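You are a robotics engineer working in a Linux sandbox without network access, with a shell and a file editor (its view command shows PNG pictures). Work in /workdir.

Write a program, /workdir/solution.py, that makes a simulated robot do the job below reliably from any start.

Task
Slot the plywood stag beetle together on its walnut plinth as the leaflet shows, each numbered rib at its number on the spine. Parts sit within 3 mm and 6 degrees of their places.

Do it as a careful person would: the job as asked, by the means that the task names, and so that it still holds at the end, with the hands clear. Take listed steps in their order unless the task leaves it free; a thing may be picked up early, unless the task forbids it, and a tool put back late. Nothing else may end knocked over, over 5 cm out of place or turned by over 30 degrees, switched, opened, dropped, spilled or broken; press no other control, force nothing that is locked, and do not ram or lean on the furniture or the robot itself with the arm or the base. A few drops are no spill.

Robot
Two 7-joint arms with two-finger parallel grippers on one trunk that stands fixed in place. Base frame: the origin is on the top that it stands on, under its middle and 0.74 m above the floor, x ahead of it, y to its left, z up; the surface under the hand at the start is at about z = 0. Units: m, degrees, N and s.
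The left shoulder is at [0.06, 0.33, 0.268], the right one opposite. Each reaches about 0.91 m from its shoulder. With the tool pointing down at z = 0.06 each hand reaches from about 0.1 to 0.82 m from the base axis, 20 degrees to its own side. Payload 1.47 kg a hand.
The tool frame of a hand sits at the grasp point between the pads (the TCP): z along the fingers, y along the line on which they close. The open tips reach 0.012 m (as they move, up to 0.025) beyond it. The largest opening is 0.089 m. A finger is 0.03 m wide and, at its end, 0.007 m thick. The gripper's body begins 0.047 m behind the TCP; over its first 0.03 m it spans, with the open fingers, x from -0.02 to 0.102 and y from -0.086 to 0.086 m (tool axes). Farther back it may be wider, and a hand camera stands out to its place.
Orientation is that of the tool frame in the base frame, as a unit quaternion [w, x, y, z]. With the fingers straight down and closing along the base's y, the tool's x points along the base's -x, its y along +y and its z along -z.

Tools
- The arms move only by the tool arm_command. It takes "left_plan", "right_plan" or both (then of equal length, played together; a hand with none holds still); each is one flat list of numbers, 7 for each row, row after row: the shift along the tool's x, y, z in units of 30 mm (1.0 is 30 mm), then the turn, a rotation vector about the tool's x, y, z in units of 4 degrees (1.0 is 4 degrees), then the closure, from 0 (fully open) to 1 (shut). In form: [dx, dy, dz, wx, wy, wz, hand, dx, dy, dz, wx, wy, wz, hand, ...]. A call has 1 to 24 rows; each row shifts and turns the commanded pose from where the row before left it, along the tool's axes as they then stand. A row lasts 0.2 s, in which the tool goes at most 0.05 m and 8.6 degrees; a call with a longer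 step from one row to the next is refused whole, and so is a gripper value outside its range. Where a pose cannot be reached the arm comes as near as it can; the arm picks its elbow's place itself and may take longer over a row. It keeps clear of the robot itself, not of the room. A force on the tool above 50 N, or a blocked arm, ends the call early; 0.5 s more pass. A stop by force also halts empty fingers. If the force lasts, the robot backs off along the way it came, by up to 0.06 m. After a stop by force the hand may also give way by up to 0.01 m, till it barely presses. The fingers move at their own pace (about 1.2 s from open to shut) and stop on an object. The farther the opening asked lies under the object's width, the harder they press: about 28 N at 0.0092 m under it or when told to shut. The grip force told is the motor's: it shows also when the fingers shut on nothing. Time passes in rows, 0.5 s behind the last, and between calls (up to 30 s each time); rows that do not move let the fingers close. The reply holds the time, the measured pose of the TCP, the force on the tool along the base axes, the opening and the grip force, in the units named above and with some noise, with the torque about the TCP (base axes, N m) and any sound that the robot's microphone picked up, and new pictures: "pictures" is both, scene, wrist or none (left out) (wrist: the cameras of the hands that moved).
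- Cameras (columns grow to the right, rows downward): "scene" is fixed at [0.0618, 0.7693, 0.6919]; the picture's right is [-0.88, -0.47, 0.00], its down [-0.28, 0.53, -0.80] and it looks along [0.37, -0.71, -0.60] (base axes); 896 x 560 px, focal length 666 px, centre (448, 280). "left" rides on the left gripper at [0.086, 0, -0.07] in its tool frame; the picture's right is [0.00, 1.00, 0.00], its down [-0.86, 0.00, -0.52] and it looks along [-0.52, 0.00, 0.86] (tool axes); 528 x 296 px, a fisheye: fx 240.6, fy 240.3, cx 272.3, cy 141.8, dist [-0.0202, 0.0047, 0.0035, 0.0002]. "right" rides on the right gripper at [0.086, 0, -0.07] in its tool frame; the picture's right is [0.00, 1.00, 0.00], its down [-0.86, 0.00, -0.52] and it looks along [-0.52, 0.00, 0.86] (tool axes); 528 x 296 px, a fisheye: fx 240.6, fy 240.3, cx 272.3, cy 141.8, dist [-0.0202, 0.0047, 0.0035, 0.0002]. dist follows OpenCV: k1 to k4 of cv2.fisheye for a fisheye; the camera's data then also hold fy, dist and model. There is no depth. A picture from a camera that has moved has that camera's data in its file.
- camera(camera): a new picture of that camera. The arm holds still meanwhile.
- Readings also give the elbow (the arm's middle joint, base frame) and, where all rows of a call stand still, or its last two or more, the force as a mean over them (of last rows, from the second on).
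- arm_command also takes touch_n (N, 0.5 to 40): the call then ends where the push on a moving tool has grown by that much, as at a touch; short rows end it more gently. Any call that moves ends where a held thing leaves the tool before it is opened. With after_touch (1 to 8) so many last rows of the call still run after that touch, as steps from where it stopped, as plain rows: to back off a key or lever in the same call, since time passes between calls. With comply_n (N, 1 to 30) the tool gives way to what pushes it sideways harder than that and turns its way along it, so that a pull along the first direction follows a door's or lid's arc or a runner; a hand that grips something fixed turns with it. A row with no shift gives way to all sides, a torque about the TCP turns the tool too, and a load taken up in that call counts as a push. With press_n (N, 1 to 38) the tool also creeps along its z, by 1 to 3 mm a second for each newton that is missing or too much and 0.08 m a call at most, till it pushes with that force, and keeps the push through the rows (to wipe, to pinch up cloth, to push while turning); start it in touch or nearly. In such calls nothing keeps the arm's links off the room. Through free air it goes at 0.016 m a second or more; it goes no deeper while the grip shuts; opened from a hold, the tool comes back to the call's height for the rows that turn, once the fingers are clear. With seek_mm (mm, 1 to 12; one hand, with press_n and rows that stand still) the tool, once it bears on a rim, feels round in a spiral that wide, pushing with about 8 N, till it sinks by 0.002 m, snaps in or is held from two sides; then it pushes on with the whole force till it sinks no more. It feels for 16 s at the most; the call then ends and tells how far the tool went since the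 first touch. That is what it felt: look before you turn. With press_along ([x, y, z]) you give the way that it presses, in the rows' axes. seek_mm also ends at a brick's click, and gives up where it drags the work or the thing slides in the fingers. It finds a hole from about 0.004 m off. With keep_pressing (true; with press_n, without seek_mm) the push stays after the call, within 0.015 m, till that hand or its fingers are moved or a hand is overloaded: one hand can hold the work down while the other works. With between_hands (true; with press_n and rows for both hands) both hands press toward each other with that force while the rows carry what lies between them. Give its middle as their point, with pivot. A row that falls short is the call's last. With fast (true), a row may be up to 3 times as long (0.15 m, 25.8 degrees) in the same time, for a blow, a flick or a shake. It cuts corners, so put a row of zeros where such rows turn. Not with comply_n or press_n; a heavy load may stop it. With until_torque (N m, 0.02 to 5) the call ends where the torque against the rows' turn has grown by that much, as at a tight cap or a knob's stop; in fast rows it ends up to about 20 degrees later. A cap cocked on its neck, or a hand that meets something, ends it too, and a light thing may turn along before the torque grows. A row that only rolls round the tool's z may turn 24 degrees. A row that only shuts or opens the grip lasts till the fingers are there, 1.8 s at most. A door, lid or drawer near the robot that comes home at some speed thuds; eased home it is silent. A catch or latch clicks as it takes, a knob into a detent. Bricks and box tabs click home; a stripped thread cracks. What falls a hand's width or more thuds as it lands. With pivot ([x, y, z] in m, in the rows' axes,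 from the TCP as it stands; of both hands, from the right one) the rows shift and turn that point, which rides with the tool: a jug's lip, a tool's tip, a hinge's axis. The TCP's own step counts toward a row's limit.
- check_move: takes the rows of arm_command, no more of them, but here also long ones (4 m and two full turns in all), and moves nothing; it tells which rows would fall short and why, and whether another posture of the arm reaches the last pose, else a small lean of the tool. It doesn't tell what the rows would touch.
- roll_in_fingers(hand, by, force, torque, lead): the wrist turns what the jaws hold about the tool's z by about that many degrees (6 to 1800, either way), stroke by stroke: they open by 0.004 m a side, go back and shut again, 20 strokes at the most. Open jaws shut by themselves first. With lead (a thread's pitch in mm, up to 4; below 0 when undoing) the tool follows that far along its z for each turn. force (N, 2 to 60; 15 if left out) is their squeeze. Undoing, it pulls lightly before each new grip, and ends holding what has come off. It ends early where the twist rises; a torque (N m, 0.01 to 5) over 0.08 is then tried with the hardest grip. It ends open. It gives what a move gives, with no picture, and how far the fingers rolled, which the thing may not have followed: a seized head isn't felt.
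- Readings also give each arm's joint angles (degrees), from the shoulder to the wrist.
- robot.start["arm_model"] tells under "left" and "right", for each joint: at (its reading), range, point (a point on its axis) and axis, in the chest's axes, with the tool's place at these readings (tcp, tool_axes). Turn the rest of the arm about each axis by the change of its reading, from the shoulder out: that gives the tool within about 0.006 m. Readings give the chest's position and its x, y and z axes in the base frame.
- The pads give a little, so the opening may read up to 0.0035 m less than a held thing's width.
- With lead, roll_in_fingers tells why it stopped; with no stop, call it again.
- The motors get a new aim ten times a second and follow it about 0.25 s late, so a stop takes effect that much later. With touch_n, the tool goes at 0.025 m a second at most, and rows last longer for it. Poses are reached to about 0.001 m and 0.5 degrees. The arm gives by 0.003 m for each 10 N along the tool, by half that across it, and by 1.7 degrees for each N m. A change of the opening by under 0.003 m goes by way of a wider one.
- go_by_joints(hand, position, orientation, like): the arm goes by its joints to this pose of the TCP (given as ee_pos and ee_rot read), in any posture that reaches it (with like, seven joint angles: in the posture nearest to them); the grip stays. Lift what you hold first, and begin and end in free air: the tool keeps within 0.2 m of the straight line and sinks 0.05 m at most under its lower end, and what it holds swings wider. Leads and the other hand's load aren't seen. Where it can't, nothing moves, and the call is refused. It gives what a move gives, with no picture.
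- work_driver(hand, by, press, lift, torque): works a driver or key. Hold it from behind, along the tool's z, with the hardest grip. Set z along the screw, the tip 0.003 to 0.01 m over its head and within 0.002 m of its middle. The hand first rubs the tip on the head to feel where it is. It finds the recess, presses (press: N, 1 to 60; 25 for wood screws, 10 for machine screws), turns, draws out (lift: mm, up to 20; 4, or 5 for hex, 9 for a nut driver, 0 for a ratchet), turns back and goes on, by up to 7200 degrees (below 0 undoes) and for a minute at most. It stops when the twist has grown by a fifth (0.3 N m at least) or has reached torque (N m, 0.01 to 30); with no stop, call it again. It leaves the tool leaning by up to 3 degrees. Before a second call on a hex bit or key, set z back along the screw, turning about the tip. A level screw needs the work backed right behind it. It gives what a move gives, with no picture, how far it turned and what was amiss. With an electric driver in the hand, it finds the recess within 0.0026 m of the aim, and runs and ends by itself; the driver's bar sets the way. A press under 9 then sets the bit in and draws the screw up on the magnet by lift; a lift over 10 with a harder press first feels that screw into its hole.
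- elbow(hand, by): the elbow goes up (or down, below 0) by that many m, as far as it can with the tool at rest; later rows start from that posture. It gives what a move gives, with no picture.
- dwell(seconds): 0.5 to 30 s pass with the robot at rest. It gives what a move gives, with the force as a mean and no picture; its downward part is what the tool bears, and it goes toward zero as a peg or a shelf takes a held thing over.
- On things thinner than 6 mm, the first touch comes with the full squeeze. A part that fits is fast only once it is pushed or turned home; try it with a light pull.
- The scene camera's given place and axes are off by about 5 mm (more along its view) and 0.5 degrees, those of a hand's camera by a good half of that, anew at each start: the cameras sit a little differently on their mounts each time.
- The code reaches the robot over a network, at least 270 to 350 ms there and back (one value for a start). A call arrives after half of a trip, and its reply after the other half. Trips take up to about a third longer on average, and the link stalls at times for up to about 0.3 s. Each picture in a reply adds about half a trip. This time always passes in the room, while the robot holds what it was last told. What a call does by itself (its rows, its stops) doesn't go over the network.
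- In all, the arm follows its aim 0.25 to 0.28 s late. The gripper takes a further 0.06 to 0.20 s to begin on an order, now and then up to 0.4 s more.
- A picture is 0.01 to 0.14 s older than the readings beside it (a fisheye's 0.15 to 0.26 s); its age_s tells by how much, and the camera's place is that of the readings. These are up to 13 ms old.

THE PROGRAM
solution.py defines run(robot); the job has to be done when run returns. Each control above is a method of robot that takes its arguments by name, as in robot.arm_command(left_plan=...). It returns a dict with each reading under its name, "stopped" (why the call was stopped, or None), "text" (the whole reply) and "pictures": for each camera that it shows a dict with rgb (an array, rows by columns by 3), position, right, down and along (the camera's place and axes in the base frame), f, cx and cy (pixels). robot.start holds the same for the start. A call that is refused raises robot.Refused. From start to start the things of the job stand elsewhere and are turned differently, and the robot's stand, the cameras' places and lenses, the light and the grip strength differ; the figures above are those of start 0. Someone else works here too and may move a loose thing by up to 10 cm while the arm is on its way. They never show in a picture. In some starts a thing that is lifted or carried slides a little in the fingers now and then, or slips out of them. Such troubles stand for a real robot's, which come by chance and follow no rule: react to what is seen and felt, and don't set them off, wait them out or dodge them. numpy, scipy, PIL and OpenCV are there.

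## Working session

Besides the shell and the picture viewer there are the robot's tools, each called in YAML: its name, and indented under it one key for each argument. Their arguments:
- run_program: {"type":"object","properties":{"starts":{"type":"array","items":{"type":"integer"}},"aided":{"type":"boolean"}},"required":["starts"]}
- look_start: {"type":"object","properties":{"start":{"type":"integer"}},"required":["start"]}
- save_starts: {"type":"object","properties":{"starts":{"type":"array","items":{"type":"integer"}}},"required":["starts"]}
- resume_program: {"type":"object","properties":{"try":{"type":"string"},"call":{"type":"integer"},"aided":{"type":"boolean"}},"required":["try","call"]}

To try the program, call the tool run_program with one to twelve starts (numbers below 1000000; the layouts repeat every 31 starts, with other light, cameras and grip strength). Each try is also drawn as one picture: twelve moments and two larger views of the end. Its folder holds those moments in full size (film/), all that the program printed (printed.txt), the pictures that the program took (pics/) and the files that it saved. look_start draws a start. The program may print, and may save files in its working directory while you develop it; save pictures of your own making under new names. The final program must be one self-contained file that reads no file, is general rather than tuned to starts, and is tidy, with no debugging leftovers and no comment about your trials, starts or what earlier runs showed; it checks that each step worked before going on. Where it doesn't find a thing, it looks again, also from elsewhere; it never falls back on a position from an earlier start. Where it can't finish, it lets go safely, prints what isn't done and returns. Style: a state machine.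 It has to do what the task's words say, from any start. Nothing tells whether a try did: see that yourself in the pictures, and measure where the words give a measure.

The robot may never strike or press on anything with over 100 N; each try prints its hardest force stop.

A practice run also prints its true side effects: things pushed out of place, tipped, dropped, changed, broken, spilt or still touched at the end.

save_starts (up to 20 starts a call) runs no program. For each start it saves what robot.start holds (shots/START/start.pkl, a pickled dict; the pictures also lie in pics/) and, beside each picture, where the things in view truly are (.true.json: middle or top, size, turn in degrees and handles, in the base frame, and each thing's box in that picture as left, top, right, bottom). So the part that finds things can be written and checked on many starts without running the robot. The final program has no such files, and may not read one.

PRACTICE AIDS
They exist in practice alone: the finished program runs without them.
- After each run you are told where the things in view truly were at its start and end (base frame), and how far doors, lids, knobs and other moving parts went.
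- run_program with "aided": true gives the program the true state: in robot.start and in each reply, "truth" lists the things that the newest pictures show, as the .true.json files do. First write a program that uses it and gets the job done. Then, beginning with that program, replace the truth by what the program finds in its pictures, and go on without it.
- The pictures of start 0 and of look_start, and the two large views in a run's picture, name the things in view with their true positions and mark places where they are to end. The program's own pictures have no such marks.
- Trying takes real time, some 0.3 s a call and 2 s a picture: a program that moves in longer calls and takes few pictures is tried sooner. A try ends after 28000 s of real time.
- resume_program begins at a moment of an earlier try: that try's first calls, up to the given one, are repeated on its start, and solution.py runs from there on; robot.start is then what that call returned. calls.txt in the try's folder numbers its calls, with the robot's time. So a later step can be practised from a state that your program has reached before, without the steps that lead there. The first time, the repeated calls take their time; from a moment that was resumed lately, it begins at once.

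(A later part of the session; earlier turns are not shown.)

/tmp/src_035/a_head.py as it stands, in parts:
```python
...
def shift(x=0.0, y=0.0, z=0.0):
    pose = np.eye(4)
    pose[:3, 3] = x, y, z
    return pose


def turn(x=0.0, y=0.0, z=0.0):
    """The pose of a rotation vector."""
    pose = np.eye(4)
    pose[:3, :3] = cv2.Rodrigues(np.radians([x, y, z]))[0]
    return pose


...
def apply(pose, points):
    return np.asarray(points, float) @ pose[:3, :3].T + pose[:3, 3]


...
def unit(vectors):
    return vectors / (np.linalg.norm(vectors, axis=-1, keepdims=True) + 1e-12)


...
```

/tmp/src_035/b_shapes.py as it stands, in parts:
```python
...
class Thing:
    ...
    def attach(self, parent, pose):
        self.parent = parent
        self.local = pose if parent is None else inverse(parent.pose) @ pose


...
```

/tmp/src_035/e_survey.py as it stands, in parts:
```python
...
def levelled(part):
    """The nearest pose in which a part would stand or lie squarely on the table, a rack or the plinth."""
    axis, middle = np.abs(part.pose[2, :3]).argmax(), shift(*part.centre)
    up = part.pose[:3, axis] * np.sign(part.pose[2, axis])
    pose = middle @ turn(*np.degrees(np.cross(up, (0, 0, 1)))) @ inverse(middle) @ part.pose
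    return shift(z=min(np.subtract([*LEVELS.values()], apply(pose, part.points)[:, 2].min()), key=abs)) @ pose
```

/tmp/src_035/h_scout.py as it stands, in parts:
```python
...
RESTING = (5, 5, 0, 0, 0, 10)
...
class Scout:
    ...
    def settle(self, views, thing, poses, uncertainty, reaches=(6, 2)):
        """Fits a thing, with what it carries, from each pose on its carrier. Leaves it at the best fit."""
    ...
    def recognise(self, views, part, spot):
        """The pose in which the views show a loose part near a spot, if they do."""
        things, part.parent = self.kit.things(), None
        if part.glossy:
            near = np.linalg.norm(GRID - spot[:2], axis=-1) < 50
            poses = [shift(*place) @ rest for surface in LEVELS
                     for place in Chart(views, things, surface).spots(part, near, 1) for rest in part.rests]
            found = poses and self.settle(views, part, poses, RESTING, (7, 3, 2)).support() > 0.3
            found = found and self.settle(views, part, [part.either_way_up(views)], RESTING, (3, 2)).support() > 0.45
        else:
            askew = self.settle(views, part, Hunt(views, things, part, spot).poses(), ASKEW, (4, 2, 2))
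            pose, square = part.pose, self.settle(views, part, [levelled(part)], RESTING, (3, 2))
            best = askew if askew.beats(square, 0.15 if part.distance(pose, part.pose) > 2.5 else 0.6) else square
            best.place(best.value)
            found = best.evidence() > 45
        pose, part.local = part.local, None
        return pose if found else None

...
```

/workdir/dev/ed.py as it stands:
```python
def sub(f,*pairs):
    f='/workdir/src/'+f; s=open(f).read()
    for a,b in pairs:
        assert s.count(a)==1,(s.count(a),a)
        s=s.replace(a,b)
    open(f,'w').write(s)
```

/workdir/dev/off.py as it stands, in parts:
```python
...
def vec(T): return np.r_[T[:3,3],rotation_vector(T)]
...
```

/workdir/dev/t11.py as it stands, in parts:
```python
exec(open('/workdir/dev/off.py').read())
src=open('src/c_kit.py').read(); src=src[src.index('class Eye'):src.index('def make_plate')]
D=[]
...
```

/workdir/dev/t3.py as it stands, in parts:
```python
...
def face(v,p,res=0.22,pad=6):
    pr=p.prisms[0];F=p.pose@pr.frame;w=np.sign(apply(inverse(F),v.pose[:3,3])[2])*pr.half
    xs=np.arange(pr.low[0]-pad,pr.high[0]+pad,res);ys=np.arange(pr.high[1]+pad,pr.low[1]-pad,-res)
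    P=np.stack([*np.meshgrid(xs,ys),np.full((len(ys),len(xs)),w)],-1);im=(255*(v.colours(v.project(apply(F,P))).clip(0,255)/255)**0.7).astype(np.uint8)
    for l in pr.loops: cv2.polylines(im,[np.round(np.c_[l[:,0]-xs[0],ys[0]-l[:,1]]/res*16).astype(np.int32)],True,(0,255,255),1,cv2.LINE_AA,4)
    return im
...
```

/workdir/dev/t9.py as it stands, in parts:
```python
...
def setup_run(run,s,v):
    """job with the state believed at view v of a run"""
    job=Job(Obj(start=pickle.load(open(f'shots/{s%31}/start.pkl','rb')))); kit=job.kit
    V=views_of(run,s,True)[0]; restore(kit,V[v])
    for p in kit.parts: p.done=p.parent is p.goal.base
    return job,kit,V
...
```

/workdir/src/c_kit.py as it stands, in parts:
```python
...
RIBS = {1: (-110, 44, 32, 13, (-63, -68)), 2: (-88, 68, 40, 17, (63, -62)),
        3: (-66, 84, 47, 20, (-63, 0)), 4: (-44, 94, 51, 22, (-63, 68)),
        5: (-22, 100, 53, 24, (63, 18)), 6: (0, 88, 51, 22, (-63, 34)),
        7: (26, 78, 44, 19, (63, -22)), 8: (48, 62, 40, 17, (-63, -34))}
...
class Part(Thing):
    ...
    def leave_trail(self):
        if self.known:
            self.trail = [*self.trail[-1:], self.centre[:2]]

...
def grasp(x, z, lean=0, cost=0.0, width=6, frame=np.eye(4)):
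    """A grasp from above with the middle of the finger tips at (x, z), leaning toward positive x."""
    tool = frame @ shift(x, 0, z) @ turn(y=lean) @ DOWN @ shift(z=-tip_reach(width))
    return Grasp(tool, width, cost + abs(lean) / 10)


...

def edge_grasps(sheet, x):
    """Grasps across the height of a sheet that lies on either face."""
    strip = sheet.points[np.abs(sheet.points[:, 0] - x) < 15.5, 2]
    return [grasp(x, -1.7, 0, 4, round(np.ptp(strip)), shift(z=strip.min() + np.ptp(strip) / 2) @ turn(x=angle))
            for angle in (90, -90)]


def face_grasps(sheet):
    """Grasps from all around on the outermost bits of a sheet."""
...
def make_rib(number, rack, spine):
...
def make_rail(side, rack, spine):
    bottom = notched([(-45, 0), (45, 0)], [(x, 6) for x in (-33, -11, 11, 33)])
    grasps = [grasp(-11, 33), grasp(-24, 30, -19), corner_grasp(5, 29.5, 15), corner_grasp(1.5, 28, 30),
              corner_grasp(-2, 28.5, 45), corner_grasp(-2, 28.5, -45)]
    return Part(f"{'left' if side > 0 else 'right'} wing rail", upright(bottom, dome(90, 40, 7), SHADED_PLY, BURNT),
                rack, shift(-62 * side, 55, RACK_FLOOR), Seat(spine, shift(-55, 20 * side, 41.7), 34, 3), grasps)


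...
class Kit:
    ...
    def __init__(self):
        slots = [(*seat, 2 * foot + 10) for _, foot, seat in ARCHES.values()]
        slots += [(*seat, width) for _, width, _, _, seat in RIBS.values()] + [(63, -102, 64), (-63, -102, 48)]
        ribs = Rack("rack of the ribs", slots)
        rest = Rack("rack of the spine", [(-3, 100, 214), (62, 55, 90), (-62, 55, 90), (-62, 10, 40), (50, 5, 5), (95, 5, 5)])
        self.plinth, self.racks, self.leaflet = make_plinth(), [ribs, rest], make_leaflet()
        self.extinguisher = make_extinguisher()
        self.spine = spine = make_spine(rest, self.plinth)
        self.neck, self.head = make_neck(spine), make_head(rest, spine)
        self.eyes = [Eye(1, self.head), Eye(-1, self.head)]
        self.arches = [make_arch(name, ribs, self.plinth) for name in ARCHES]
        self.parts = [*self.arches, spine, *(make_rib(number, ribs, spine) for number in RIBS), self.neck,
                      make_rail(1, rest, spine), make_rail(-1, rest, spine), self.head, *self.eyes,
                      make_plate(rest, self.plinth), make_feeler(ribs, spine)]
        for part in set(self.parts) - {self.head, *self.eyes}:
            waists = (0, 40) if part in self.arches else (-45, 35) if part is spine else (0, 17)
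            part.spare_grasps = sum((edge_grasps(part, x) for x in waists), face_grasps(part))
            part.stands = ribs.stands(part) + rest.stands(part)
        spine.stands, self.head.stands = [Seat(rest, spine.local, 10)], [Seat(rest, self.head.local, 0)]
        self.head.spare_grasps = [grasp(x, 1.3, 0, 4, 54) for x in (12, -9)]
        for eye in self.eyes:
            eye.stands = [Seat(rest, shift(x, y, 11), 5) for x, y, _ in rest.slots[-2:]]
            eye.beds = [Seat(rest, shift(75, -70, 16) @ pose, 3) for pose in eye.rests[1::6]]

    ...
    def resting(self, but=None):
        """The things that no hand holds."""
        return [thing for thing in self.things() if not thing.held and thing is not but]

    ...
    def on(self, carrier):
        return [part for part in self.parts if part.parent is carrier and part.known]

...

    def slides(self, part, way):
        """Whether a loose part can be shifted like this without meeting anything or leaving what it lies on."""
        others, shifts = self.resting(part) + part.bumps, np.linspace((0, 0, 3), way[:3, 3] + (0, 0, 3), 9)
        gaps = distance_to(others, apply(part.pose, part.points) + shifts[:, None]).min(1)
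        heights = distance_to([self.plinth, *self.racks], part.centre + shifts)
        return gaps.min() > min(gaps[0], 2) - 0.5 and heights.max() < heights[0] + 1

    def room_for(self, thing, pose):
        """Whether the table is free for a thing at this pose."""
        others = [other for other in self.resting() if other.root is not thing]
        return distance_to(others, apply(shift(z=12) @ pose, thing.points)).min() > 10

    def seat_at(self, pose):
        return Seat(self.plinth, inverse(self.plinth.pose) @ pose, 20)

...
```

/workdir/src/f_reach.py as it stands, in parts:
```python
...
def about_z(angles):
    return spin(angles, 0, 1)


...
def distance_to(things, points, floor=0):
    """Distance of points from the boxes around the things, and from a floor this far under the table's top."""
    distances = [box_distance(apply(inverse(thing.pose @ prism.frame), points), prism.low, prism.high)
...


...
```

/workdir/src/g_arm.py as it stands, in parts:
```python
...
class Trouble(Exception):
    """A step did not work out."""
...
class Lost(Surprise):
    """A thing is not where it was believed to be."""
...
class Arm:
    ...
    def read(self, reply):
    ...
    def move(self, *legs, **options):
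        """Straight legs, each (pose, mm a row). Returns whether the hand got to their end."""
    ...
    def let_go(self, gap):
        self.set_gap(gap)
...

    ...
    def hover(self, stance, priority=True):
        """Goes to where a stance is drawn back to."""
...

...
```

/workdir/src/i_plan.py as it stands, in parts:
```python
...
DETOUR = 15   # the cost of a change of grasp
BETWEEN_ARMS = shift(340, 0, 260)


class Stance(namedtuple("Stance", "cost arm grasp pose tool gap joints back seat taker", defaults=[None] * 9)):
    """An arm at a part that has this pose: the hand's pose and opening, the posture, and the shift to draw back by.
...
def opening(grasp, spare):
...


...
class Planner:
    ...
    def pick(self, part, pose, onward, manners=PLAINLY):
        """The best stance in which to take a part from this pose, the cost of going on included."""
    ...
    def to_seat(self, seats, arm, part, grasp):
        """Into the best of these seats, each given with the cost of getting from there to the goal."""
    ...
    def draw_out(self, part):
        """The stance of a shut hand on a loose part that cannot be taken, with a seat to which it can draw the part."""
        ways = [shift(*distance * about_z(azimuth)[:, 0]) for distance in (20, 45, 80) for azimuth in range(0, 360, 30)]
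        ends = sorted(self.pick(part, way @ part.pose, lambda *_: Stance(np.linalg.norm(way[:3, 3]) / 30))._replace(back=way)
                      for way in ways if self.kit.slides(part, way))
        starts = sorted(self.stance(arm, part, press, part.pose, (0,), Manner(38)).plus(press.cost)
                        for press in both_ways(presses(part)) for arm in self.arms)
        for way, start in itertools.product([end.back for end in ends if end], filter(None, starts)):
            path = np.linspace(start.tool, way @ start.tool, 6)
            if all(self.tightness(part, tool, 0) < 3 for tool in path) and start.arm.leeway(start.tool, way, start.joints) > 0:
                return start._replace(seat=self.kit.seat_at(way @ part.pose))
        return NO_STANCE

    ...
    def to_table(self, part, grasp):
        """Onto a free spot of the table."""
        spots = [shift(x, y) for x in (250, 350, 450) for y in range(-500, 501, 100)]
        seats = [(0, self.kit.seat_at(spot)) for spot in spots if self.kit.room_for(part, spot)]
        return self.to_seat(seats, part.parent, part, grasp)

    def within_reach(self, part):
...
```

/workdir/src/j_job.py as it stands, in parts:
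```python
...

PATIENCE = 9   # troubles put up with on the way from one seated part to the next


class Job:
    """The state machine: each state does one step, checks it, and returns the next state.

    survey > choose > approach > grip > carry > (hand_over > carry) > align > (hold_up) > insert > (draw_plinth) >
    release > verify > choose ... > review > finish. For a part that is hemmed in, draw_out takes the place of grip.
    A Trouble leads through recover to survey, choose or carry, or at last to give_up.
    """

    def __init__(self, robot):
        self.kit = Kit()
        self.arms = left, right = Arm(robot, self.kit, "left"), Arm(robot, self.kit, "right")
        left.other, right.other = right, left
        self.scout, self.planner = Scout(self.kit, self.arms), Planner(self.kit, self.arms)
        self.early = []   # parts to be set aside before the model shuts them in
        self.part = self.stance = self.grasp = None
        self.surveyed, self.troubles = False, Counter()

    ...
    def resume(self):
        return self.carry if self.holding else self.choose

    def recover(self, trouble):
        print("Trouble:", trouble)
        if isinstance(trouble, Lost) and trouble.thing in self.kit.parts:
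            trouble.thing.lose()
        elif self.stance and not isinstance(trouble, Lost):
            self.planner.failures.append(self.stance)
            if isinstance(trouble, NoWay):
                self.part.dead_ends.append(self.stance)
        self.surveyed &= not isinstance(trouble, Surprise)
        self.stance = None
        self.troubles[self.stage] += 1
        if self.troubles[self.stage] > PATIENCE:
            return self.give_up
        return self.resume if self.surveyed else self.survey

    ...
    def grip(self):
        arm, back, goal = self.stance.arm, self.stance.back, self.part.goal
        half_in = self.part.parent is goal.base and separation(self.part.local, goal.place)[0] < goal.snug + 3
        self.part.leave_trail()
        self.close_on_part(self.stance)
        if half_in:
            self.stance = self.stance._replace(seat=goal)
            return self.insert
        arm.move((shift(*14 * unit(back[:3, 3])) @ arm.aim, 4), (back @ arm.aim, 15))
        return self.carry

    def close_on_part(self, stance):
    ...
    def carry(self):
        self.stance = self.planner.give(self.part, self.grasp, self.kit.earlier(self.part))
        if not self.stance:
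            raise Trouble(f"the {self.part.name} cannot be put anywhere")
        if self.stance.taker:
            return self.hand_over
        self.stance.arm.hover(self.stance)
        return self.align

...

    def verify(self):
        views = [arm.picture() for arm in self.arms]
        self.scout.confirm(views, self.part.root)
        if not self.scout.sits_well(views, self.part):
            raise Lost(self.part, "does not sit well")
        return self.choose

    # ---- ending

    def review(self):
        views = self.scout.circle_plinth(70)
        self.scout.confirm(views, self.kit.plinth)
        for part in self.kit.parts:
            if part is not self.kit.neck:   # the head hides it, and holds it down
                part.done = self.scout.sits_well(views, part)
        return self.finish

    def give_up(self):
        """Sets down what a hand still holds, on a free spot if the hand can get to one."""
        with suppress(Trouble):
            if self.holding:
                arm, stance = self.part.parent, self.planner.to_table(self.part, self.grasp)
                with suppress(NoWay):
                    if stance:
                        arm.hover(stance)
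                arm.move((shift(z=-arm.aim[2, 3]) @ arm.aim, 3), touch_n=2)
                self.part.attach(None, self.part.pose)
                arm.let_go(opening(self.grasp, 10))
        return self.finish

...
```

```bash
cd /workdir; cat src/g_arm.py
```

```text
# ---------------------------------------------------------------- the arms

ARMS_APART = 30
# to be tried in turn: the height to which the hand rises, the number of tucked postures on its way, their tightness
ROUTES = ([(height, 0, 0) for height in (0, 150, 190, 240, 290)]
          + [(height, count, tight) for height in (190, 290, 0) for count in (1, 2) for tight in (0, 1)])
Route = namedtuple("Route", "start stops end swept")
GIVE = 0.15   # mm by which a hand yields sideways to a newton


class Trouble(Exception):
    """A step did not work out."""


class NoWay(Trouble):
    """An arm cannot get where it is wanted."""


class Surprise(Trouble):
    """The table is not as it was believed to be."""


class Lost(Surprise):
    """A thing is not where it was believed to be."""

    def __init__(self, thing, how="is not where it was"):
        super().__init__(f"the {thing.name} {how}")
        self.thing = thing


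def viewpoint(target, distance, azimuth, elevation):
    """The tool pose from which the camera sees the target along this direction, clear of the fingers."""
    camera = turn(z=azimuth) @ turn(y=elevation - 67) @ DOWN @ CAMERA_MOUNT
    camera[:3, 3] = apply(shift(*target) @ turn(z=azimuth) @ turn(y=elevation), (-distance, 0, 0))
    return camera @ inverse(CAMERA_MOUNT)


def tucked(joints, tight):
    """A posture like this one, with the hand upright and high, in the middle of the reach or nearer."""
    shoulder, elbow, bend = (-40, 135, 85) if tight else (-15, 125, 70)
    wrist = (math.copysign(165, joints[4]), -bend) if abs(joints[4]) > 115 else (0, bend)
    return np.array([np.clip(joints[0] + joints[2], -100, 100), shoulder, 0, elbow, *wrist, joints[6]])


def detour(count, tight, start, end):
    """Up to two tucked postures between two others."""
    return [tucked(posture, tight) for posture in ([], [(start + end) / 2], [start, end])[count]]


def direct(swing):
    """Whether the TCP keeps near enough to the straight line for the robot to take this very swing."""
    track = swing[:, -1, :3]
    stray = np.linalg.norm(track - np.linspace(track[0], track[-1], len(track)), axis=1).max()
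    return stray < 170 and track[:, 2].min() > min(track[0, 2], track[-1, 2]) - 40


class Camera:
    """Where a hand camera sits on its hand."""

    def __init__(self, arm):
        self.parent, self.local, self.middle = arm, CAMERA_MOUNT, np.zeros(3)


class Arm:
    known = True

    def __init__(self, robot, kit, name):
        self.robot, self.kit, self.name = robot, kit, name
        self.side = 1 if name == "left" else -1
        self.linkage, self.camera, self.other = Linkage(self.side), Camera(self), None
        self.read(robot.start)
        self.aim, self.closure, self.stopped = self.pose, 0.0, None
        self.refusals = []   # pairs of postures between which the robot would not go

    def read(self, reply):
        w, *xyz = reply[self.name + "_ee_rot"]
        self.pose = shift(*1000 * np.array(reply[self.name + "_ee_pos"]))
        self.pose[:3, :3] = Rotation.from_quat([*xyz, w]).as_matrix()
        self.joints = np.array(reply[self.name + "_joint angles"])
        self.gap = 1000 * reply[self.name + "_grip_width"]
        self.force = np.array(reply.get(self.name + "_mean force") or reply[self.name + "_force"])
        self.torque = np.array(reply[self.name + "_wrist_torque"])

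    def call(self, control, **arguments):
        reply = getattr(self.robot, control)(**arguments)
        self.read(reply)
        self.other.read(reply)
        self.stopped = reply["stopped"]
        if self.stopped:
            self.aim = self.pose
        for arm in (self, self.other):
            if self.kit.on(arm) and arm.gap < 2.5:
                self.aim = self.pose
                raise Lost(self.kit.on(arm)[0], "has left the fingers")
        return reply

    # ---- moves by rows

    def follow(self, poses, **options):
        """One row to each pose. Returns the last reply."""
        for first in range(0, len(poses), 24):
            plan = []
            for pose in poses[first:first + 24]:
                step = inverse(self.aim) @ pose
                plan += [*step[:3, 3] / 30, *rotation_vector(step) / 4, self.closure]
                self.aim = pose
            reply = self.call("arm_command", **{self.name + "_plan": [float(v) for v in plan]}, **options)
            if self.stopped or separation(self.aim, self.pose)[0] > 8:
                self.aim = self.pose
                break
        return reply

    def move(self, *legs, **options):
        """Straight legs, each (pose, mm a row). Returns whether the hand got to their end."""
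        poses = [self.aim]
        for target, pace in legs:
            start = poses[-1]
            distance, angle = separation(start, target)
            rows = max(1, math.ceil(distance / pace), math.ceil(angle / 7))
            way, twist = target[:3, 3] - start[:3, 3], rotation_vector(inverse(start) @ target)
            poses += [shift(*way * k / rows) @ start @ turn(*twist * k / rows) for k in range(1, rows + 1)]
        self.follow(poses[1:], **options)
        return not self.stopped and separation(poses[-1], self.pose)[0] < 8

    def set_gap(self, gap):
        closure = float(np.interp(gap, (0, 5.9, 18.1, 44.1, 61.9, 88.9), (1, 0.93, 0.8, 0.5, 0.3, 0)))
        if closure != self.closure:
            self.closure = closure
            self.follow([self.aim])

    def let_go(self, gap):
        self.set_gap(gap)
        self.move((shift(z=24) @ self.aim, 6), (shift(z=50) @ self.aim, 15))

    def lower(self, target, seat):
        """Feels its way down to a pose, trying harder and a little aside wherever the held part is held up.

        A part that has got into the snug end of its seat, or clings to it, is not drawn out again, for that would
        lift the model. Returns whether the part stays in.
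        """
        centre, depth, stuck = np.zeros(2), min(seat.stroke, (self.pose - target)[2, 3]), 0
        while stuck < 18:
            snug, pull = depth < seat.snug, 0
            spread = (0.12 if snug else 0.25 if depth < seat.stroke - 3 else 0.36) * math.sqrt(max(stuck - 1, 0))
            twisted = target @ turn(*spread * sin(100 * stuck) * target[2, :3])
            tried = shift(*centre + spread * about_z(137.5 * stuck)[:2, 0]) @ twisted
            if stuck:
                pull = self.ease_to(shift(z=(self.pose - target)[2, 3] if snug else depth + 2.5) @ tried)
            self.move((shift(z=-0.7) @ tried, min(3.5, seat.force) / 3), touch_n=min(3.5 + stuck, seat.force) + pull)
            *offset, height = (self.pose - target)[:3, 3]
            if height < min(1.1 + 0.3 * stuck, 2.4):
                return True
            stuck += 1
            if height < depth - 1.5:
                centre, depth, stuck = offset + GIVE * self.force[:2], height, 0
        return depth < seat.snug or not self.withdraw(shift(*centre, height) @ target, seat.stroke - height)

    def withdraw(self, start, rise):
        """Lifts the held part step by step, and sets it back if it clings. Returns whether it has come free."""
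        free = all(self.ease_to(shift(z=z) @ start) < 1.2 for z in np.arange(3, rise + 3, 3))
        if not free:
            self.move((start, 1))
        return free

    def ease_to(self, pose):
        """A short, slow move. Returns the force that then pulls the hand down."""
        self.move(*[(pose, 1.5)] * 3)
        return max(-float(self.force[2]), 0)

    def bump(self):
        """A block that stands for what a finger tip has just come down on. The torque tells which finger it is."""
        side, tip = np.sign(self.torque @ np.cross(self.pose[:3, 1], (0, 0, 1))), tip_reach(self.gap)
        block = Thing("obstacle", [lying([rectangle(0, side * (self.gap / 2 + 15), 50, 30)], tip, tip + 6, UNKNOWN, UNKNOWN)])
        block.attach(None, self.pose)
        return block

    def picture(self):
        picture = self.follow([self.aim], pictures="wrist")["pictures"][self.name]
        axes = np.array([picture["right"], picture["down"], picture["along"]]).T
        self.pose = self.pose.copy()
        self.pose[:3, :3] = Rotation.from_matrix(axes @ CAMERA_MOUNT[:3, :3].T).as_matrix()
        return View(self, picture, [(arm.pose, arm.gap) for arm in (self, self.other)])

    # ---- free moves

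    def balls(self, joints):
        """Balls that cover the arm and what it holds; the last one marks the TCP."""
        hand = HAND_BALLS + [(0, side * (self.gap / 2 + out), z, radius)
                             for side in (1, -1) for out, z, radius in ((4, 8, 19), (20, -38, 28))]
        for part in self.kit.on(self):
            hand += [(*point, 4) for point in apply(part.local, part.points[::12])]
        return self.linkage.balls(joints, hand + [(0, 0, 0, 0)])

    def self_room(self, balls):
        """The least distance of forearm and hand from the robot's fixed parts and from the bounds."""
        outer = balls[BEYOND_ELBOW]
        return min((-box_distance(outer[..., :3], *BOUNDS) - outer[..., 3]).min(), ball_gap(outer, self.linkage.fixtures))

    @staticmethod
    def room(balls, things):
        """The least distance of forearm and hand from the table and the things."""
        outer = balls[BEYOND_ELBOW]
        return (distance_to(things, outer[..., :3]) - outer[..., 3]).min()

    def posture(self, tool, retreat=np.eye(4)):
        """The posture for a pose that allows a shift from there, and how awkward it is (or None and infinity)."""
        for joints, cost in self.linkage.ranked(tool):
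            leeway = self.leeway(tool, retreat, joints)
            if leeway > 0:
                return joints, cost + max(22 - leeway, 0) / 8
        return None, np.inf

    def leeway(self, tool, way, joints):
        """The room that the arm has to spare as it shifts the hand from a pose that it has in this posture."""
        postures = self.linkage.track(tool, way @ tool, joints)
        if postures is None:
            return 0
        balls = self.linkage.balls(postures, HAND_BALLS)
        return min(self.self_room(balls), self.room(balls, self.kit.scenery())) - 3

    def swing(self, start, end):
        """The balls swept between two postures, and the stops on the way.

        These keep the TCP near straight lines and lead a laden hand around the straight wrist.
        """
        postures = np.linspace(start, end, 3 + int(np.abs(start - end).max() / 3))
        swept, middle = self.balls(postures), (start + end) / 2
        bends = np.linalg.norm(wrist_bend(postures), axis=1)
        if self.kit.on(self) and bends.min() < min(24, bends[0], bends[-1]):
            middle = postures[bends.argmin()]
            middle[4:6] += (50 - bends.min()) * unit(wrist_bend(middle[None])[0])
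        elif direct(swept):
            return swept, [end]
        swings, stops = zip(self.swing(start, middle), self.swing(middle, end))
        return np.vstack(swings), sum(stops, [])

    def brushes(self, start, end):
        """Whether the hand or what it holds would close in on anything along a straight move."""
        things, gaps = self.kit.resting(), []
        for tool in np.linspace(start, end, 10):
            held = [distance_to(things, apply(tool @ part.local, part.points)).min() for part in self.kit.on(self)]
            gaps.append([hand_clearance(tool, self.gap, things), *held])
        return (np.min(gaps, axis=0) < np.minimum(gaps[0], 5) - 1).any()

    def climb(self, pose, joints, height):
        """A pose lifted toward a height, slanting away from the robot if need be, and the postures on the way."""
        rise, things = max(height - pose[2, 3], 0), self.kit.resting()
        for slant, veer in ((0, 0), *itertools.product((0.5, 1), (0, 50, -50))):
            top = shift(*slant * rise * about_z(veer)[:2, :2] @ outward(pose), rise) @ pose
            postures = self.linkage.track(pose, top, joints)
            if postures is not None and not (slant and self.brushes(pose, top)):
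                balls = self.balls(postures)
                if (self.self_room(balls) > min(self.self_room(balls[:1]) - 2, 5)
                        and self.room(balls, things) > min(self.room(balls[:1], things) - 5, 8)):
                    return top, postures
        return self.climb(pose, joints, height - 30)

    def sweep(self, *postures):
        """The balls swept on the way through postures, and the stops on it (none if the way is barred)."""
        swings, stops = zip(*map(self.swing, postures, postures[1:]))
        swept, stops = np.vstack(swings), sum(stops, [])
        barred = (any(np.abs(refused - pair).max() < 4 for refused in self.refusals for pair in zip([postures[0], *stops], stops))
                  or self.self_room(swept) < min(self.self_room(swept[[0, -1]]) - 2, -3)
                  or self.room(swept, self.kit.resting()) < 8)
        return swept, [] if barred else stops

    def wander(self, start, end):
        """Postures that link two others, if paths that are grown from both in random steps come to meet."""
        random, trees = np.random.default_rng(len(self.refusals)), ([[start]], [[end]])
        marks = [start, end, *detour(2, True, start, end)]
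        for grown in (0, 1) * 500:
            wish = random.uniform(np.min(marks, axis=0) - 30, np.max(marks, axis=0) + 30)
            path = min(trees[grown], key=lambda path: math.dist(path[-1], wish))
            tip = path[-1] + random.uniform(15, 90) * unit(wish - path[-1])
            if len(within_range(tip[None])) and self.self_room(self.balls(tip)) > 10 and self.sweep(path[-1], tip)[1]:
                trees[grown].append([*path, tip])
                out, home = (min(tree, key=lambda path: math.dist(path[-1], tip)) for tree in trees)
                if self.sweep(*out, *home[::-1])[1]:
                    return self.shortened(out + home[::-1])[1:-1]
        return []

    def shortened(self, postures):
        """A way through postures without those that can be skipped."""
        for k in range(len(postures) - 1, 0, -1):
            if k == 1 or self.sweep(postures[0], postures[k])[1]:
                return [postures[0], *self.shortened(postures[k:])]
        return postures

    def route(self, target, joints, height, between):
        """A clear way, if this is one: up to a pose, through the postures that between gives, down from a pose."""
        (start, up), (end, down) = self.climb(self.aim, self.joints, height), self.climb(target, joints, height)
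        swept, stops = self.sweep(up[-1], *between(up[-1], down[-1]), down[-1])
        return stops and Route(start, stops, end, np.vstack([self.balls(up), swept, self.balls(down)]))

    def routes(self, target, joints):
        """The plain ways to a pose, or else a winding one."""
        plain = filter(None, (self.route(target, joints, height, partial(detour, *kind)) for height, *kind in ROUTES))
        first = next(plain, None) or self.route(target, joints, 150, self.wander)
        return filter(None, itertools.chain([first], plain))

    def gap_to(self, swept, joints=None):
        """The distance of this arm's moving links from the balls that the other arm sweeps."""
        return ball_gap(swept, self.balls(self.joints if joints is None else joints)[BEYOND_SHOULDER])

    def go(self, target, joints=None, priority=True):
        """Takes the hand to a pose around all that is known.

        With priority the other arm gives way; where this one hems it in, this one draws back first.
        """
        joints = self.posture(target)[0] if joints is None else joints
        if joints is None:
            raise NoWay(f"the {self.name} arm cannot reach there")
        for _ in range(3):
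            apart, wanted = min(ARMS_APART, self.other.gap_to(self.balls(self.joints)) - 5), []
            for route in self.routes(target, joints):
                if self.other.gap_to(route.swept) > apart and self.travel(route, target):
                    return
                wanted.append(route.swept)
            if not (priority and wanted):
                break
            if not self.other.make_way(wanted[0]) and not self.make_way(self.other.balls(self.other.joints)):
                break
        raise NoWay(f"the {self.name} arm finds no clear way")

    def travel(self, route, target):
        """Follows a route. Returns False where the robot will not."""
        if separation(self.aim, route.start)[0] > 1 and not self.move((route.start, 30)):
            return False
        for pose, joints in zip([*map(self.linkage.tool, route.stops[:-1]), route.end], route.stops):
            if not self.go_by_joints(pose, joints):
                return False
        if separation(self.aim, target)[0] < 1 or self.move((target, 8), touch_n=6):
            return True
        stopped = self.stopped
        self.move((route.end, 15))
        if stopped:
            raise Surprise(f"the {self.name} hand met something")
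        return False

    def go_by_joints(self, pose, joints):
        """One swing. Returns False where the robot will not."""
        x, y, z, w = Rotation.from_matrix(pose[:3, :3]).as_quat().tolist()
        try:
            self.call("go_by_joints", hand=self.name, position=(pose[:3, 3] / 1000).tolist(),
                      orientation=[w, x, y, z], like=joints.tolist())
        except self.robot.Refused:
            self.refusals.append(np.array([self.joints, joints]))
            return False
        if self.stopped:
            raise Surprise(f"the {self.name} arm was stopped: {self.stopped}")
        self.aim = pose
        return True

    def hover(self, stance, priority=True):
        """Goes to where a stance is drawn back to."""
        pose = stance.back @ stance.tool
        self.go(pose, self.linkage.track(stance.tool, pose, stance.joints)[-1], priority)

    def parking(self, azimuth, radius):
        return shift(*self.linkage.shoulder[:2], 330) @ turn(z=azimuth * self.side) @ shift(radius) @ turn(x=180)

    def make_way(self, swept):
        """Parks the arm toward its own side, clear of what the other arm sweeps. Returns whether it could."""
        parks = []
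        for azimuth, radius in ((45, 280), (75, 280), (75, 380), (100, 400), (20, 400)):
            pose = self.parking(azimuth, radius)
            joints = next(self.linkage.ranked(pose))[0]
            parks.append((min(self.gap_to(swept, joints), 3 * ARMS_APART), pose, joints))
        try:
            self.go(*max(parks, key=lambda park: park[0])[1:], priority=False)
        except NoWay:
            return False
        return True

    def look(self, target, sights, keep_clear=None):
        """A picture of a point along the best feasible sight, each (cost, distance, azimuth, elevation).

        With keep_clear, the balls of the other arm at its work, that arm stays where it is.
        """
        options = []
        for cost, *sight in sorted(sights):
            if len(options) > 2 and cost > options[2][0]:
                break
            pose = viewpoint(target, *sight)
            joints, awkward = self.posture(pose)
            if joints is None or self.room(self.balls(joints), self.kit.resting()) < 15:
                continue
            if keep_clear is None or self.gap_to(keep_clear, joints) > ARMS_APART + 5:
                options.append((cost + awkward / 2 + np.abs(joints - self.joints).max() / 100, pose, joints))
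                options.sort(key=lambda option: option[0])
        for _, pose, joints in options[:6]:
            try:
                self.go(pose, joints, priority=keep_clear is None)
                return self.picture()
            except NoWay:
                continue
        raise NoWay(f"the {self.name} arm cannot look there")
```

```bash
cd /workdir; cat dev/t57.py; echo ------; cat dev/t53.py; echo -----; cat dev/t55.py; echo ----; cat dev/t9.py; echo ---; cat dev/ed.py
```

```text
exec(open('/workdir/dev/t9.py').read())
job,kit,V=setup_run('035',202,23); p=kit.neck; sc=job.scout; W=V[21:24]; ims=[]
p.parent=None; things=kit.things()
spot=np.array([570,432,8.]); P=Hunt(W,things,p,spot).poses()
for T in [*P,shift(570,432)@turn(z=96)]:
    f=sc.settle(W,p,[T],ASKEW,(4,2,2)); print(vec(T).round(),'->',vec(p.pose).round(),'%.2f %.0f'%(f.support(),f.evidence()))
for T in (shift(571.4,428.3,31.2)@turn(-129,117,14),p.pose):
    p.local=T
    ims+=[overlay(v,[p],kit.things(),4,(400,296)) for v in W]
sheet(ims,3,'v')
------
exec(open('/workdir/dev/why.py').read())
job,kit,V=setup_run('035',201,95); p=kit.parts[8]; p.trail=[1]; p.found_loose(shift(413.5,344.4,2.5)@turn(57,-21,-38)); P=job.planner
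print(p.name,p.pose); why(job,p)
t=time.time(); print(P.take(p,[]).cost,time.time()-t)
ways = [shift(*distance * about_z(azimuth)[:, 0]) for distance in (20, 45, 80) for azimuth in range(0, 360, 30)]
print([(w[:2,3].round().tolist(),round(P.pick(p,w@p.pose,lambda *_:Stance(0)).cost,1)) for w in ways if kit.slides(p,w)])
print(len(presses(p)))
t=time.time(); st=P.draw_out(p); print(st.cost,time.time()-t, st and (st.seat.pose-st.pose)[:3,3])
-----
__name__='x'
exec(open('/workdir/dev/t52.py').read())
job,arm,st=case192(); p=job.kit.eyes[0]; g=st.grasp
def way(st):
    pose=st.back@st.tool; joints=st.arm.linkage.track(st.tool,pose,st.joints)[-1]
    r=next(st.arm.routes(pose,joints),None); print('%.1f'%st.cost,st.arm.name,st.joints.round(),st.seat and st.seat.base.name,bool(st.taker),r and len(r.stops)); return r
for _ in range(3):
  while st and len(p.dead_ends)<4 and not way(st):
    p.dead_ends.append(st); st=job.planner.give(p,g,[])
  if not st or st.seat is p.goal: break
  p.sit(st.seat); st=job.planner.take(p,[]); print('take'); way(st); g=st.grasp; p.parent,p.local=st.arm,inverse(g.tool); st=job.planner.give(p,g,[])
----
exec(open('/workdir/dev/off.py').read())
LAY=pickle.load(open('dev/lay31.pkl','rb'))
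def setup(s):
    job=Job(Obj(start=pickle.load(open(f'shots/{s}/start.pkl','rb')))); kit=job.kit
    for t in (kit.plinth,*kit.racks,kit.leaflet,kit.neck,*kit.eyes): t.local=LAY[s][t.name]
    if kit.leaflet.local is None: kit.leaflet.local=shift(530 if kit.racks[0].local[0,3]>340 else 481,np.mean([r.local[1,3] for r in kit.racks]))
    kit.extinguisher.local=shift(y=kit.leaflet.local[1,3])
    for e,x in zip(kit.eyes,(50,95)):
        if e.local is None: e.parent,e.local=kit.racks[1],shift(x,5,11)
    return job,kit
def setup_run(run,s,v):
    """job with the state believed at view v of a run"""
    job=Job(Obj(start=pickle.load(open(f'shots/{s%31}/start.pkl','rb')))); kit=job.kit
    V=views_of(run,s,True)[0]; restore(kit,V[v])
    for p in kit.parts: p.done=p.parent is p.goal.base
    return job,kit,V
_setup=setup
def setup(s):
    if s<1000: return _setup(s)
    r=np.random.default_rng(s); job,kit=_setup(int(r.integers(31))); L=kit.leaflet.pose[:3,3]
    for p in (kit.neck,*kit.eyes): p.parent=p.local=None
    old=kit.plinth.local; kit.plinth.local=None
    for _ in range(3000):
        T=shift(r.uniform(197,375),np.mean([k.local[1,3] for k in kit.racks])+r.uniform(-50,50))@turn(z=r.uniform(-180,180)); P=apply(T,kit.plinth.points)
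        if distance_to(kit.things(),P,np.inf).min()>8 and min(np.linalg.norm(P[:,:2]-f,axis=1).min() for f in (*FEET,(0,0)))>95: break
    else: T=old
    kit.plinth.local=T
    for p in (kit.neck,*kit.eyes):
        while True:
            c=(r.uniform(68,605),L[1]+r.uniform(28,490)) if p is kit.neck else (r.uniform(130,540),L[1]+r.uniform(-550,-50))
            T=shift(*c)@(turn(z=r.uniform(-180,180)) if p is kit.neck else p.rests[0 if r.random()<0.94 else r.integers(1,25)]); P=apply(T,p.points)
            d=[distance_to([t],P,np.inf).min() for t in (kit.plinth,*kit.racks,kit.leaflet)]
            if d[0]>17 and min(d[1:3])>3 and d[3]>(30 if p is kit.neck else 20) and not (c[0]>L[0]-10 and abs(c[1]-L[1])<240) and min(math.dist(c,f) for f in FEET)>(106 if p is kit.neck else 150) and math.hypot(*c)>170 and all(math.dist(c,q.centre[:2])>50 for q in (kit.neck,*kit.eyes) if q.known): break
        p.found_loose(T)
    return job,kit
---
def sub(f,*pairs):
    f='/workdir/src/'+f; s=open(f).read()
    for a,b in pairs:
        assert s.count(a)==1,(s.count(a),a)
        s=s.replace(a,b)
    open(f,'w').write(s)
```

```bash
cd /workdir; cp -r src /tmp/src_pre036; grep -n "def distance_to" -A14 src/b_shapes.py; grep -n "def way_out" -A32 src/f_reach.py; grep -n "def root" -B2 -A14 src/b_shapes.py; cat dev/mc.py; for f in runs/029_*/printed.txt runs/030_*/printed.txt runs/032_*/printed.txt runs/035_*/printed.txt; do n=$(grep -c "^Trouble" $f); if [ $n -ge 3 ]; then echo "$f: $(grep -E '^Trouble|^Not done|^The beetle' $f | sed 's/Trouble: the //' | cut -c1-42 | uniq -c | awk '{$1=$1};1' | tr '\n' ';' | cut -c1-420)"; fi; done
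```

```text
77:def way_out(tool):
78-    """The direction nearest to straight up in which open fingers slide off what lies between them."""
79-    return unit((0, 0, 1) - tool[2, 1] * tool[:3, 1])
80-
81-
82-def way_back(tool):
83-    """The direction in which a hand draws back along its fingers, as it must from under an overhang."""
84-    return -tool[:3, 2]
85-
86-
87-def hand_clearance(tool, gap, things, way=way_out):
88-    """How near the hand comes to the things on its way to and from a pose."""
89-    hand = apply(tool, hand_points(round(gap)))
90-    low, high = hand.min(0), hand.max(0)
91-    things = [thing for thing in things if box_distance(thing.centre, low, high) < thing.radius + 10]
92-    clearance = distance_to([thing for thing in things if not isinstance(thing, Part)], hand).min()
93-    if clearance < 0:
94-        return clearance
95-    points = np.vstack([np.empty((0, 3)), *(apply(thing.pose, thing.points) for thing in things)])
96-    points = points[((points > low - 10) & (points < high + 10)).all(1)]
97-    points = np.vstack([points - rise * way(tool) for rise in (0, 10, 25, 45)])
98-    return min(clearance, hand_distance(tool, gap, points[points[:, 2] > low[2] - 10]))
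99-
100-
101-class Linkage:
102-    """The kinematics of one arm; side is 1 for the left and -1 for the right."""
103-
104-    def __init__(self, side):
105-        self.shoulder = np.array([60, 330 * side, 268])
106-        self.signs = np.array([-side, 1, -side, 1, -side, 1, -side])
107-        own, other = FEET[::side]   # the robot keeps a hand much farther from the other arm than from its own
108-        self.fixtures = np.array([*MAST_BALLS, (*own, 268, 72), (*other, 268, 135),
109-                                  *((*foot, z, radius) for foot, radius in ((own, 58), (other, 112))
103-
104-    @property
105:    def root(self):
106-        """The lowest thing of the stack that this one belongs to."""
107-        return self.parent.root if isinstance(self.parent, Thing) else self
108-
109-    @property
110-    def centre(self):
111-        return apply(self.pose, self.middle)
112-
113-    def contour(self, viewer):
114-        """Points, with directions, where a viewer at this place in the thing's frame may see an edge."""
115-        return self.points, self.tangents
116-
117-    def attach(self, parent, pose):
118-        self.parent = parent
119-        self.local = pose if parent is None else inverse(parent.pose) @ pose
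"""python dev/mc.py SEED N : flat drops near the pick spot / along the way; is there a plan?"""
exec(open('/workdir/dev/why.py').read())
def case(seed):
    r=np.random.default_rng(seed); s=int(r.integers(31)); job,kit=setup(s)
    k=int(r.choice([i for i,p in enumerate(kit.parts) if not p.glossy])); p=kit.parts[k]
    if s==7: kit.plinth.local=shift(0,-26)@kit.plinth.local
    for q in kit.parts[:k]: q.sit(q.goal)
    a,b=p.centre[:2],apply(p.goal.pose,p.middle)[:2]; p.lose()
    for _ in range(2000):
        c=a+(b-a)*(r.random()*0.6 if r.random()<0.4 else 0)+r.normal(0,45,2)
        flat=(turn(x=90*r.choice((1,-1))) if p is not kit.head else np.eye(4))@shift(*-p.middle)
        T=shift(*c,3)@turn(z=r.uniform(0,360))@flat
        for slab in (*kit.racks,kit.plinth):
            if (np.abs(apply(inverse(slab.pose),(*c,0))[:2])<slab.high[:2]-6).all(): T=shift(z=slab.high[2])@T
        fill=np.vstack([p.points,(p.points+p.middle)/2])
        if distance_to(kit.things(),apply(shift(z=0.5)@T,fill)).min()>0.3 and min(np.linalg.norm(apply(T,p.points)[:,:2]-f,axis=1).min() for f in (*FEET,(0,0)))>64: break
    p.found_loose(T); return s,job,kit,p
def solve(job,kit,p):
    st=job.planner.take(p,[])
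    if st: return 'ok w%d c%.0f'%(st.grasp.width,st.cost)
    near=kit.around(p)
    for q in near: q.local=None
    st=job.planner.take(p,[]) if near else st
    if st: return 'after %d'%len(near)
    st=job.planner.draw_out(p)
    if not st: return 'NONE'
    d=(st.seat.pose-p.pose)[:2,3]; p.local=st.seat.pose; t=job.planner.take(p,[])
    return 'drawn %s lean %.0f c%.0f -> c%.0f'%(d.round(),math.degrees(math.acos(-st.tool[2,2])),st.cost,t.cost)
if __name__=='__main__' and len(sys.argv)>1:
    for seed in eval(sys.argv[1]):
        t0=time.time(); s,job,kit,p=case(seed); print(seed,s,p.name,p.centre.round(),solve(job,kit,p),'%.0fs'%(time.time()-t0),flush=True)
runs/029_start132/printed.txt: 1 spine has left the fingers;2 spine is not to be seen;3 spine is out of reach;1 spine is not to be seen;3 spine is out of reach;1 Not done: spine, rib 1, rib 2, rib 3, rib;
runs/029_start141/printed.txt: 1 neck was not gripped;1 right eye was not gripped;2 right arm finds no clear way;1 neck is not where it was;1 The beetle is complete.;
runs/029_start147/printed.txt: 1 right wing rail has left the fingers;2 neck is not where it was;1 neck is not to be seen;1 neck is not where it was;1 neck is not to be seen;1 neck is not where it was;1 neck is out of reach;1 neck is not where it was;2 neck is out of reach;1 Not done: neck;
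runs/030_start148/printed.txt: 2 narrow leg arch has left the fingers;1 rib 1 was not between the fingers;3 rib 1 is not to be seen;1 rib 1 was not between the fingers;1 rib 1 is not to be seen;4 rib 1 was not between the fingers;1 Not done: rib 1, rib 2, rib 3, rib 4, rib;
runs/030_start152/printed.txt: 10 neck is out of reach;1 Not done: neck, left wing rail, right wing;
runs/030_start160/printed.txt: 1 wide leg arch does not go in;1 neck has left the fingers;9 neck is out of reach;1 Not done: neck, left wing rail, right wing;
runs/032_start180/printed.txt: 1 wide leg arch has left the fingers;1 left arm was stopped: stopped (left hand):;1 rack of the ribs is not where it was;1 The beetle is complete.;
runs/032_start181/printed.txt: 1 left eye was not between the fingers;9 left eye is out of reach;1 Not done: left eye, right eye, title plate;
runs/032_start187/printed.txt: 1 neck has left the fingers;9 neck was not gripped;1 Not done: neck, left wing rail, right wing;
runs/035_start192/printed.txt: 10 left arm finds no clear way;1 Not done: left eye, right eye, title plate;
runs/035_start193/printed.txt: 1 title plate does not go in;1 rib 8 has left the fingers;1 right eye was not between the fingers;1 left arm finds no clear way;1 title plate does not go in;1 The beetle is complete.;
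runs/035_start197/printed.txt: 1 right wing rail has left the fingers;1 left arm was stopped: stopped (left hand):;1 right wing rail was not between the finger;7 right wing rail was not gripped;1 Not done: right wing rail, head, left eye,;
runs/035_start201/printed.txt: 1 rib 5 has left the fingers;9 rib 5 is out of reach;1 Not done: rib 5, rib 6, rib 7, rib 8, neck;
runs/035_start202/printed.txt: 1 neck is not where it was;9 left arm finds no clear way;1 Not done: neck, left wing rail, right wing;
```

```bash
cd /workdir; grep -n "def distance_to" -A12 src/*.py | head -20; cat > /tmp/e1.py <<'EOF'
exec(open('/workdir/dev/ed.py').read())
sub('c_kit.py',
('''def edge_grasps(sheet, x):
    """Grasps across the height of a sheet that lies on either face."""''',
'''def edge_grasps(sheet, x, cost):
    """Grasps across the height of a sheet that lies on either face."""'''),
("grasp(x, -1.7, 0, 4, round","grasp(x, -1.7, 0, cost, round"),
('''        self.parts = [*self.arches, spine, *(make_rib(number, ribs, spine) for number in RIBS), self.neck,
                      make_rail(1, rest, spine), make_rail(-1, rest, spine), self.head, *self.eyes,
''','''        numbered, rails = [make_rib(number, ribs, spine) for number in RIBS], [make_rail(side, rest, spine) for side in (1, -1)]
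        self.parts = [*self.arches, spine, *numbered, self.neck, *rails, self.head, *self.eyes,
'''),
('''            waists = (0, 40) if part in self.arches else (-45, 35) if part is spine else (0, 17)
            part.spare_grasps = sum((edge_grasps(part, x) for x in waists), face_grasps(part))
''','''            flank = 22 if part in numbered + rails else 4   # held there, a dome is apt to be squeezed out
            waists = {0: 4, 40: 4} if part in self.arches else {-45: 4, 35: 4} if part is spine else {0: 4, 9: 6, 17: flank}
            part.spare_grasps = sum((edge_grasps(part, *waist) for waist in waists.items()), face_grasps(part))
'''))
sub('i_plan.py',
('''        """Onto a free spot of the table."""
        spots = [shift(x, y) for x in (250, 350, 450) for y in range(-500, 501, 100)]
        seats = [(0, self.kit.seat_at(spot)) for spot in spots if self.kit.room_for(part, spot)]
        return self.to_seat(seats, part.parent, part, grasp)
''','''        """Onto a roomy spot of the table, as near as may be to where both arms reach it."""
        arm, seats = part.parent, []
        spots = np.array(list(itertools.product(range(200, 551, 50), range(-500, 501, 50), [12])))
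        for (x, y, _), room in zip(spots, distance_to(self.kit.resting(), spots, np.inf) - part.radius):
            for (rank, side), yaw in itertools.product(enumerate(SIDES), (0, 90, 180, 270)) if room > 15 else ():
                pose = shift(x, y) @ turn(z=yaw) @ side @ shift(*-part.middle)
                seats.append((rank + 600 / room + math.dist((x, y), (350, 50 * arm.side)) / 25,
                              self.kit.seat_at(shift(z=-apply(pose, part.points)[:, 2].min()) @ pose)))
        return self.to_seat(sorted(seats, key=lambda seat: seat[0]), arm, part, grasp)
'''),
('''BETWEEN_ARMS = shift(340, 0, 260)
''','''BETWEEN_ARMS = shift(340, 0, 260)
SIDES = [turn(x=90), turn(x=-90), turn(), turn(x=180), turn(y=90), turn(y=-90)]   # to set a part down on, the best first
'''),
('''        ends = sorted(self.pick(part, way @ part.pose, lambda *_: Stance(np.linalg.norm(way[:3, 3]) / 30))._replace(back=way)
''','''        ends = sorted(self.pick(part, way @ flat, lambda *_: Stance(np.linalg.norm(way[:3, 3]) / 30))._replace(back=way)
'''),
('''        ways = [shift(*distance * about_z(azimuth)[:, 0]) for distance in (20, 45, 80) for azimuth in range(0, 360, 30)]
''','''        flat = levelled(part)
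        ways = [shift(*distance * about_z(azimuth)[:, 0]) for distance in (20, 45, 80) for azimuth in range(0, 360, 30)]
'''),
("for way in ways if self.kit.slides(part, way))","for way in ways if self.kit.slides(part, way, way @ flat))"))
sub('c_kit.py',
('''    def slides(self, part, way):
        """Whether a loose part can be shifted like this without meeting anything or leaving what it lies on."""
''','''    def slides(self, part, way, end):
        """Whether a loose part can be shifted into an end pose without meeting anything or leaving what it lies on."""
'''),
('''        return gaps.min() > min(gaps[0], 2) - 0.5 and heights.max() < heights[0] + 1
''','''        least = min(gaps.min(), distance_to(others, apply(end, part.points) + shifts[0]).min())
        return least > min(gaps[0], 2) - 0.5 and heights.max() < heights[0] + 1
'''))
sub('j_job.py',
("PATIENCE = 9   # troubles put up with on the way from one seated part to the next\n",
 "PATIENCE = 12   # troubles put up with on the way from one seated part to the next\nFUMBLES = 3   # troubles after which a held part is set down to be taken anew\n"),
('''    A Trouble leads through recover to survey, choose or carry, or at last to give_up.
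''','''    A Trouble leads through recover to survey, choose, carry or set_down, or at last to give_up.
'''),
("self.surveyed, self.troubles = False, Counter()","self.surveyed, self.troubles, self.fumbles = False, Counter(), 0"),
('''        return self.carry if self.holding else self.choose
''','''        return self.choose if not self.holding else self.carry if self.fumbles < FUMBLES else self.set_down
'''),
('''        self.troubles[self.stage] += 1
''','''        self.troubles[self.stage] += 1
        self.fumbles += 1
'''),
('''        self.part.leave_trail()
        self.close_on_part(self.stance)
''','''        self.part.leave_trail()
        self.close_on_part(self.stance)
        self.fumbles = 0
'''),
('''        if not self.stance:
            raise Trouble(f"the {self.part.name} cannot be put anywhere")
        if self.stance.taker:
''','''        if not self.stance:
            return self.set_down
        if self.stance.taker:
'''),
('''    # ---- ending
''','''    def set_down(self):
        """Puts the held part on the table, where it can be found and taken anew."""
        self.stance = self.planner.to_table(self.part, self.grasp)
        if not self.stance:
            raise Trouble(f"the {self.part.name} cannot be put anywhere")
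        self.stance.arm.hover(self.stance)
        return self.let_down

    def let_down(self):
        part, arm = self.part, self.part.parent
        arm.move((shift(z=-arm.aim[2, 3]) @ arm.aim, 3), touch_n=2)
        part.attach(None, part.pose)
        part.leave_trail()
        part.haunts = []
        arm.let_go(opening(self.grasp, 10))
        raise Lost(part, "had to be set down")

    # ---- ending
'''),
('''        with suppress(Trouble):
            if self.holding:
                arm, stance = self.part.parent, self.planner.to_table(self.part, self.grasp)
                with suppress(NoWay):
                    if stance:
                        arm.hover(stance)
                arm.move((shift(z=-arm.aim[2, 3]) @ arm.aim, 3), touch_n=2)
                self.part.attach(None, self.part.pose)
                arm.let_go(opening(self.grasp, 10))
''','''        for step in (self.set_down, self.let_down):
            with suppress(Trouble):
                if self.holding:
                    step()
'''))
sub('h_scout.py',
('''            pose, square = part.pose, self.settle(views, part, [levelled(part)], RESTING, (3, 2))
''','''            pose, level, overturn = part.pose, levelled(part), shift(*part.middle) @ turn(x=180) @ shift(*-part.middle)
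            square = self.settle(views, part, [level, level @ overturn], RESTING, (3, 2))
'''))
EOF
python /tmp/e1.py && ./mk.sh; cat > dev/t58.py <<'EOF'
exec(open('/workdir/dev/t9.py').read())
job,kit,V=setup_run('035',202,23); p=kit.neck; sc=job.scout; W=V[21:24]
p.local=None
T=sc.recognise(W,p,np.array([570,432,8.])); print(vec(T).round())
for v in W: print(unit(v.pose[:3,3]-apply(T,p.middle))@T[:3,1], v.pose[:3,3])
EOF
timeout 200 python dev/t58.py; sed -i 's/kit.slides(p,w)/kit.slides(p,w,w@levelled(p))/; s/P.pick(p,w@p.pose/P.pick(p,w@levelled(p)/' dev/t53.py; timeout 200 python dev/t53.py | tail -5
```

```text
src/f_reach.py:52:def distance_to(things, points, floor=0):
src/f_reach.py-53-    """Distance of points from the boxes around the things, and from a floor this far under the table's top."""
src/f_reach.py-54-    distances = [box_distance(apply(inverse(thing.pose @ prism.frame), points), prism.low, prism.high)
src/f_reach.py-55-                 for thing in things for prism in thing.prisms]
src/f_reach.py-56-    return np.min([points[..., 2] + floor, *distances], axis=0)
src/f_reach.py-57-
src/f_reach.py-58-
src/f_reach.py-59-def ball_gap(a, b):
src/f_reach.py-60-    """The least distance between two sets of balls."""
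src/f_reach.py-61-    a, b = a.reshape(-1, 1, 4), b.reshape(1, -1, 4)
src/f_reach.py-62-    return (np.linalg.norm(a[..., :3] - b[..., :3], axis=-1) - a[..., 3] - b[..., 3]).min()
src/f_reach.py-63-
src/f_reach.py-64-
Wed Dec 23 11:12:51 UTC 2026
[570. 439.  11.  27. -21.  92.]
0.44575884032944046 [ 349.84 -129.45  182.15]
-0.05542538307231427 [590.77 434.81 220.66]
0.0009180057195469957 [566.4  557.05 182.35]
w6 [377. 302.  35.] z [ 0.6  0.6 -0.5] x [-0.7  0.7  0. ] clear -6.0 spine | l n5 self 104 scen 23 awk 0.8 r n5 self 68 scen 23 awk 0.2
inf 4.395552635192871
[([20.0, 0.0], np.float64(7.4)), ([17.0, 10.0], np.float64(7.1)), ([10.0, 17.0], np.float64(9.3)), ([0.0, 20.0], inf), ([17.0, -10.0], np.float64(10.0)), ([45.0, 0.0], np.float64(4.4)), ([39.0, 22.0], np.float64(4.5)), ([39.0, -23.0], np.float64(5.0)), ([69.0, -40.0], np.float64(4.7))]
288
1.9013225050481886 5.1250221729278564 [45.  0.  0.]
```

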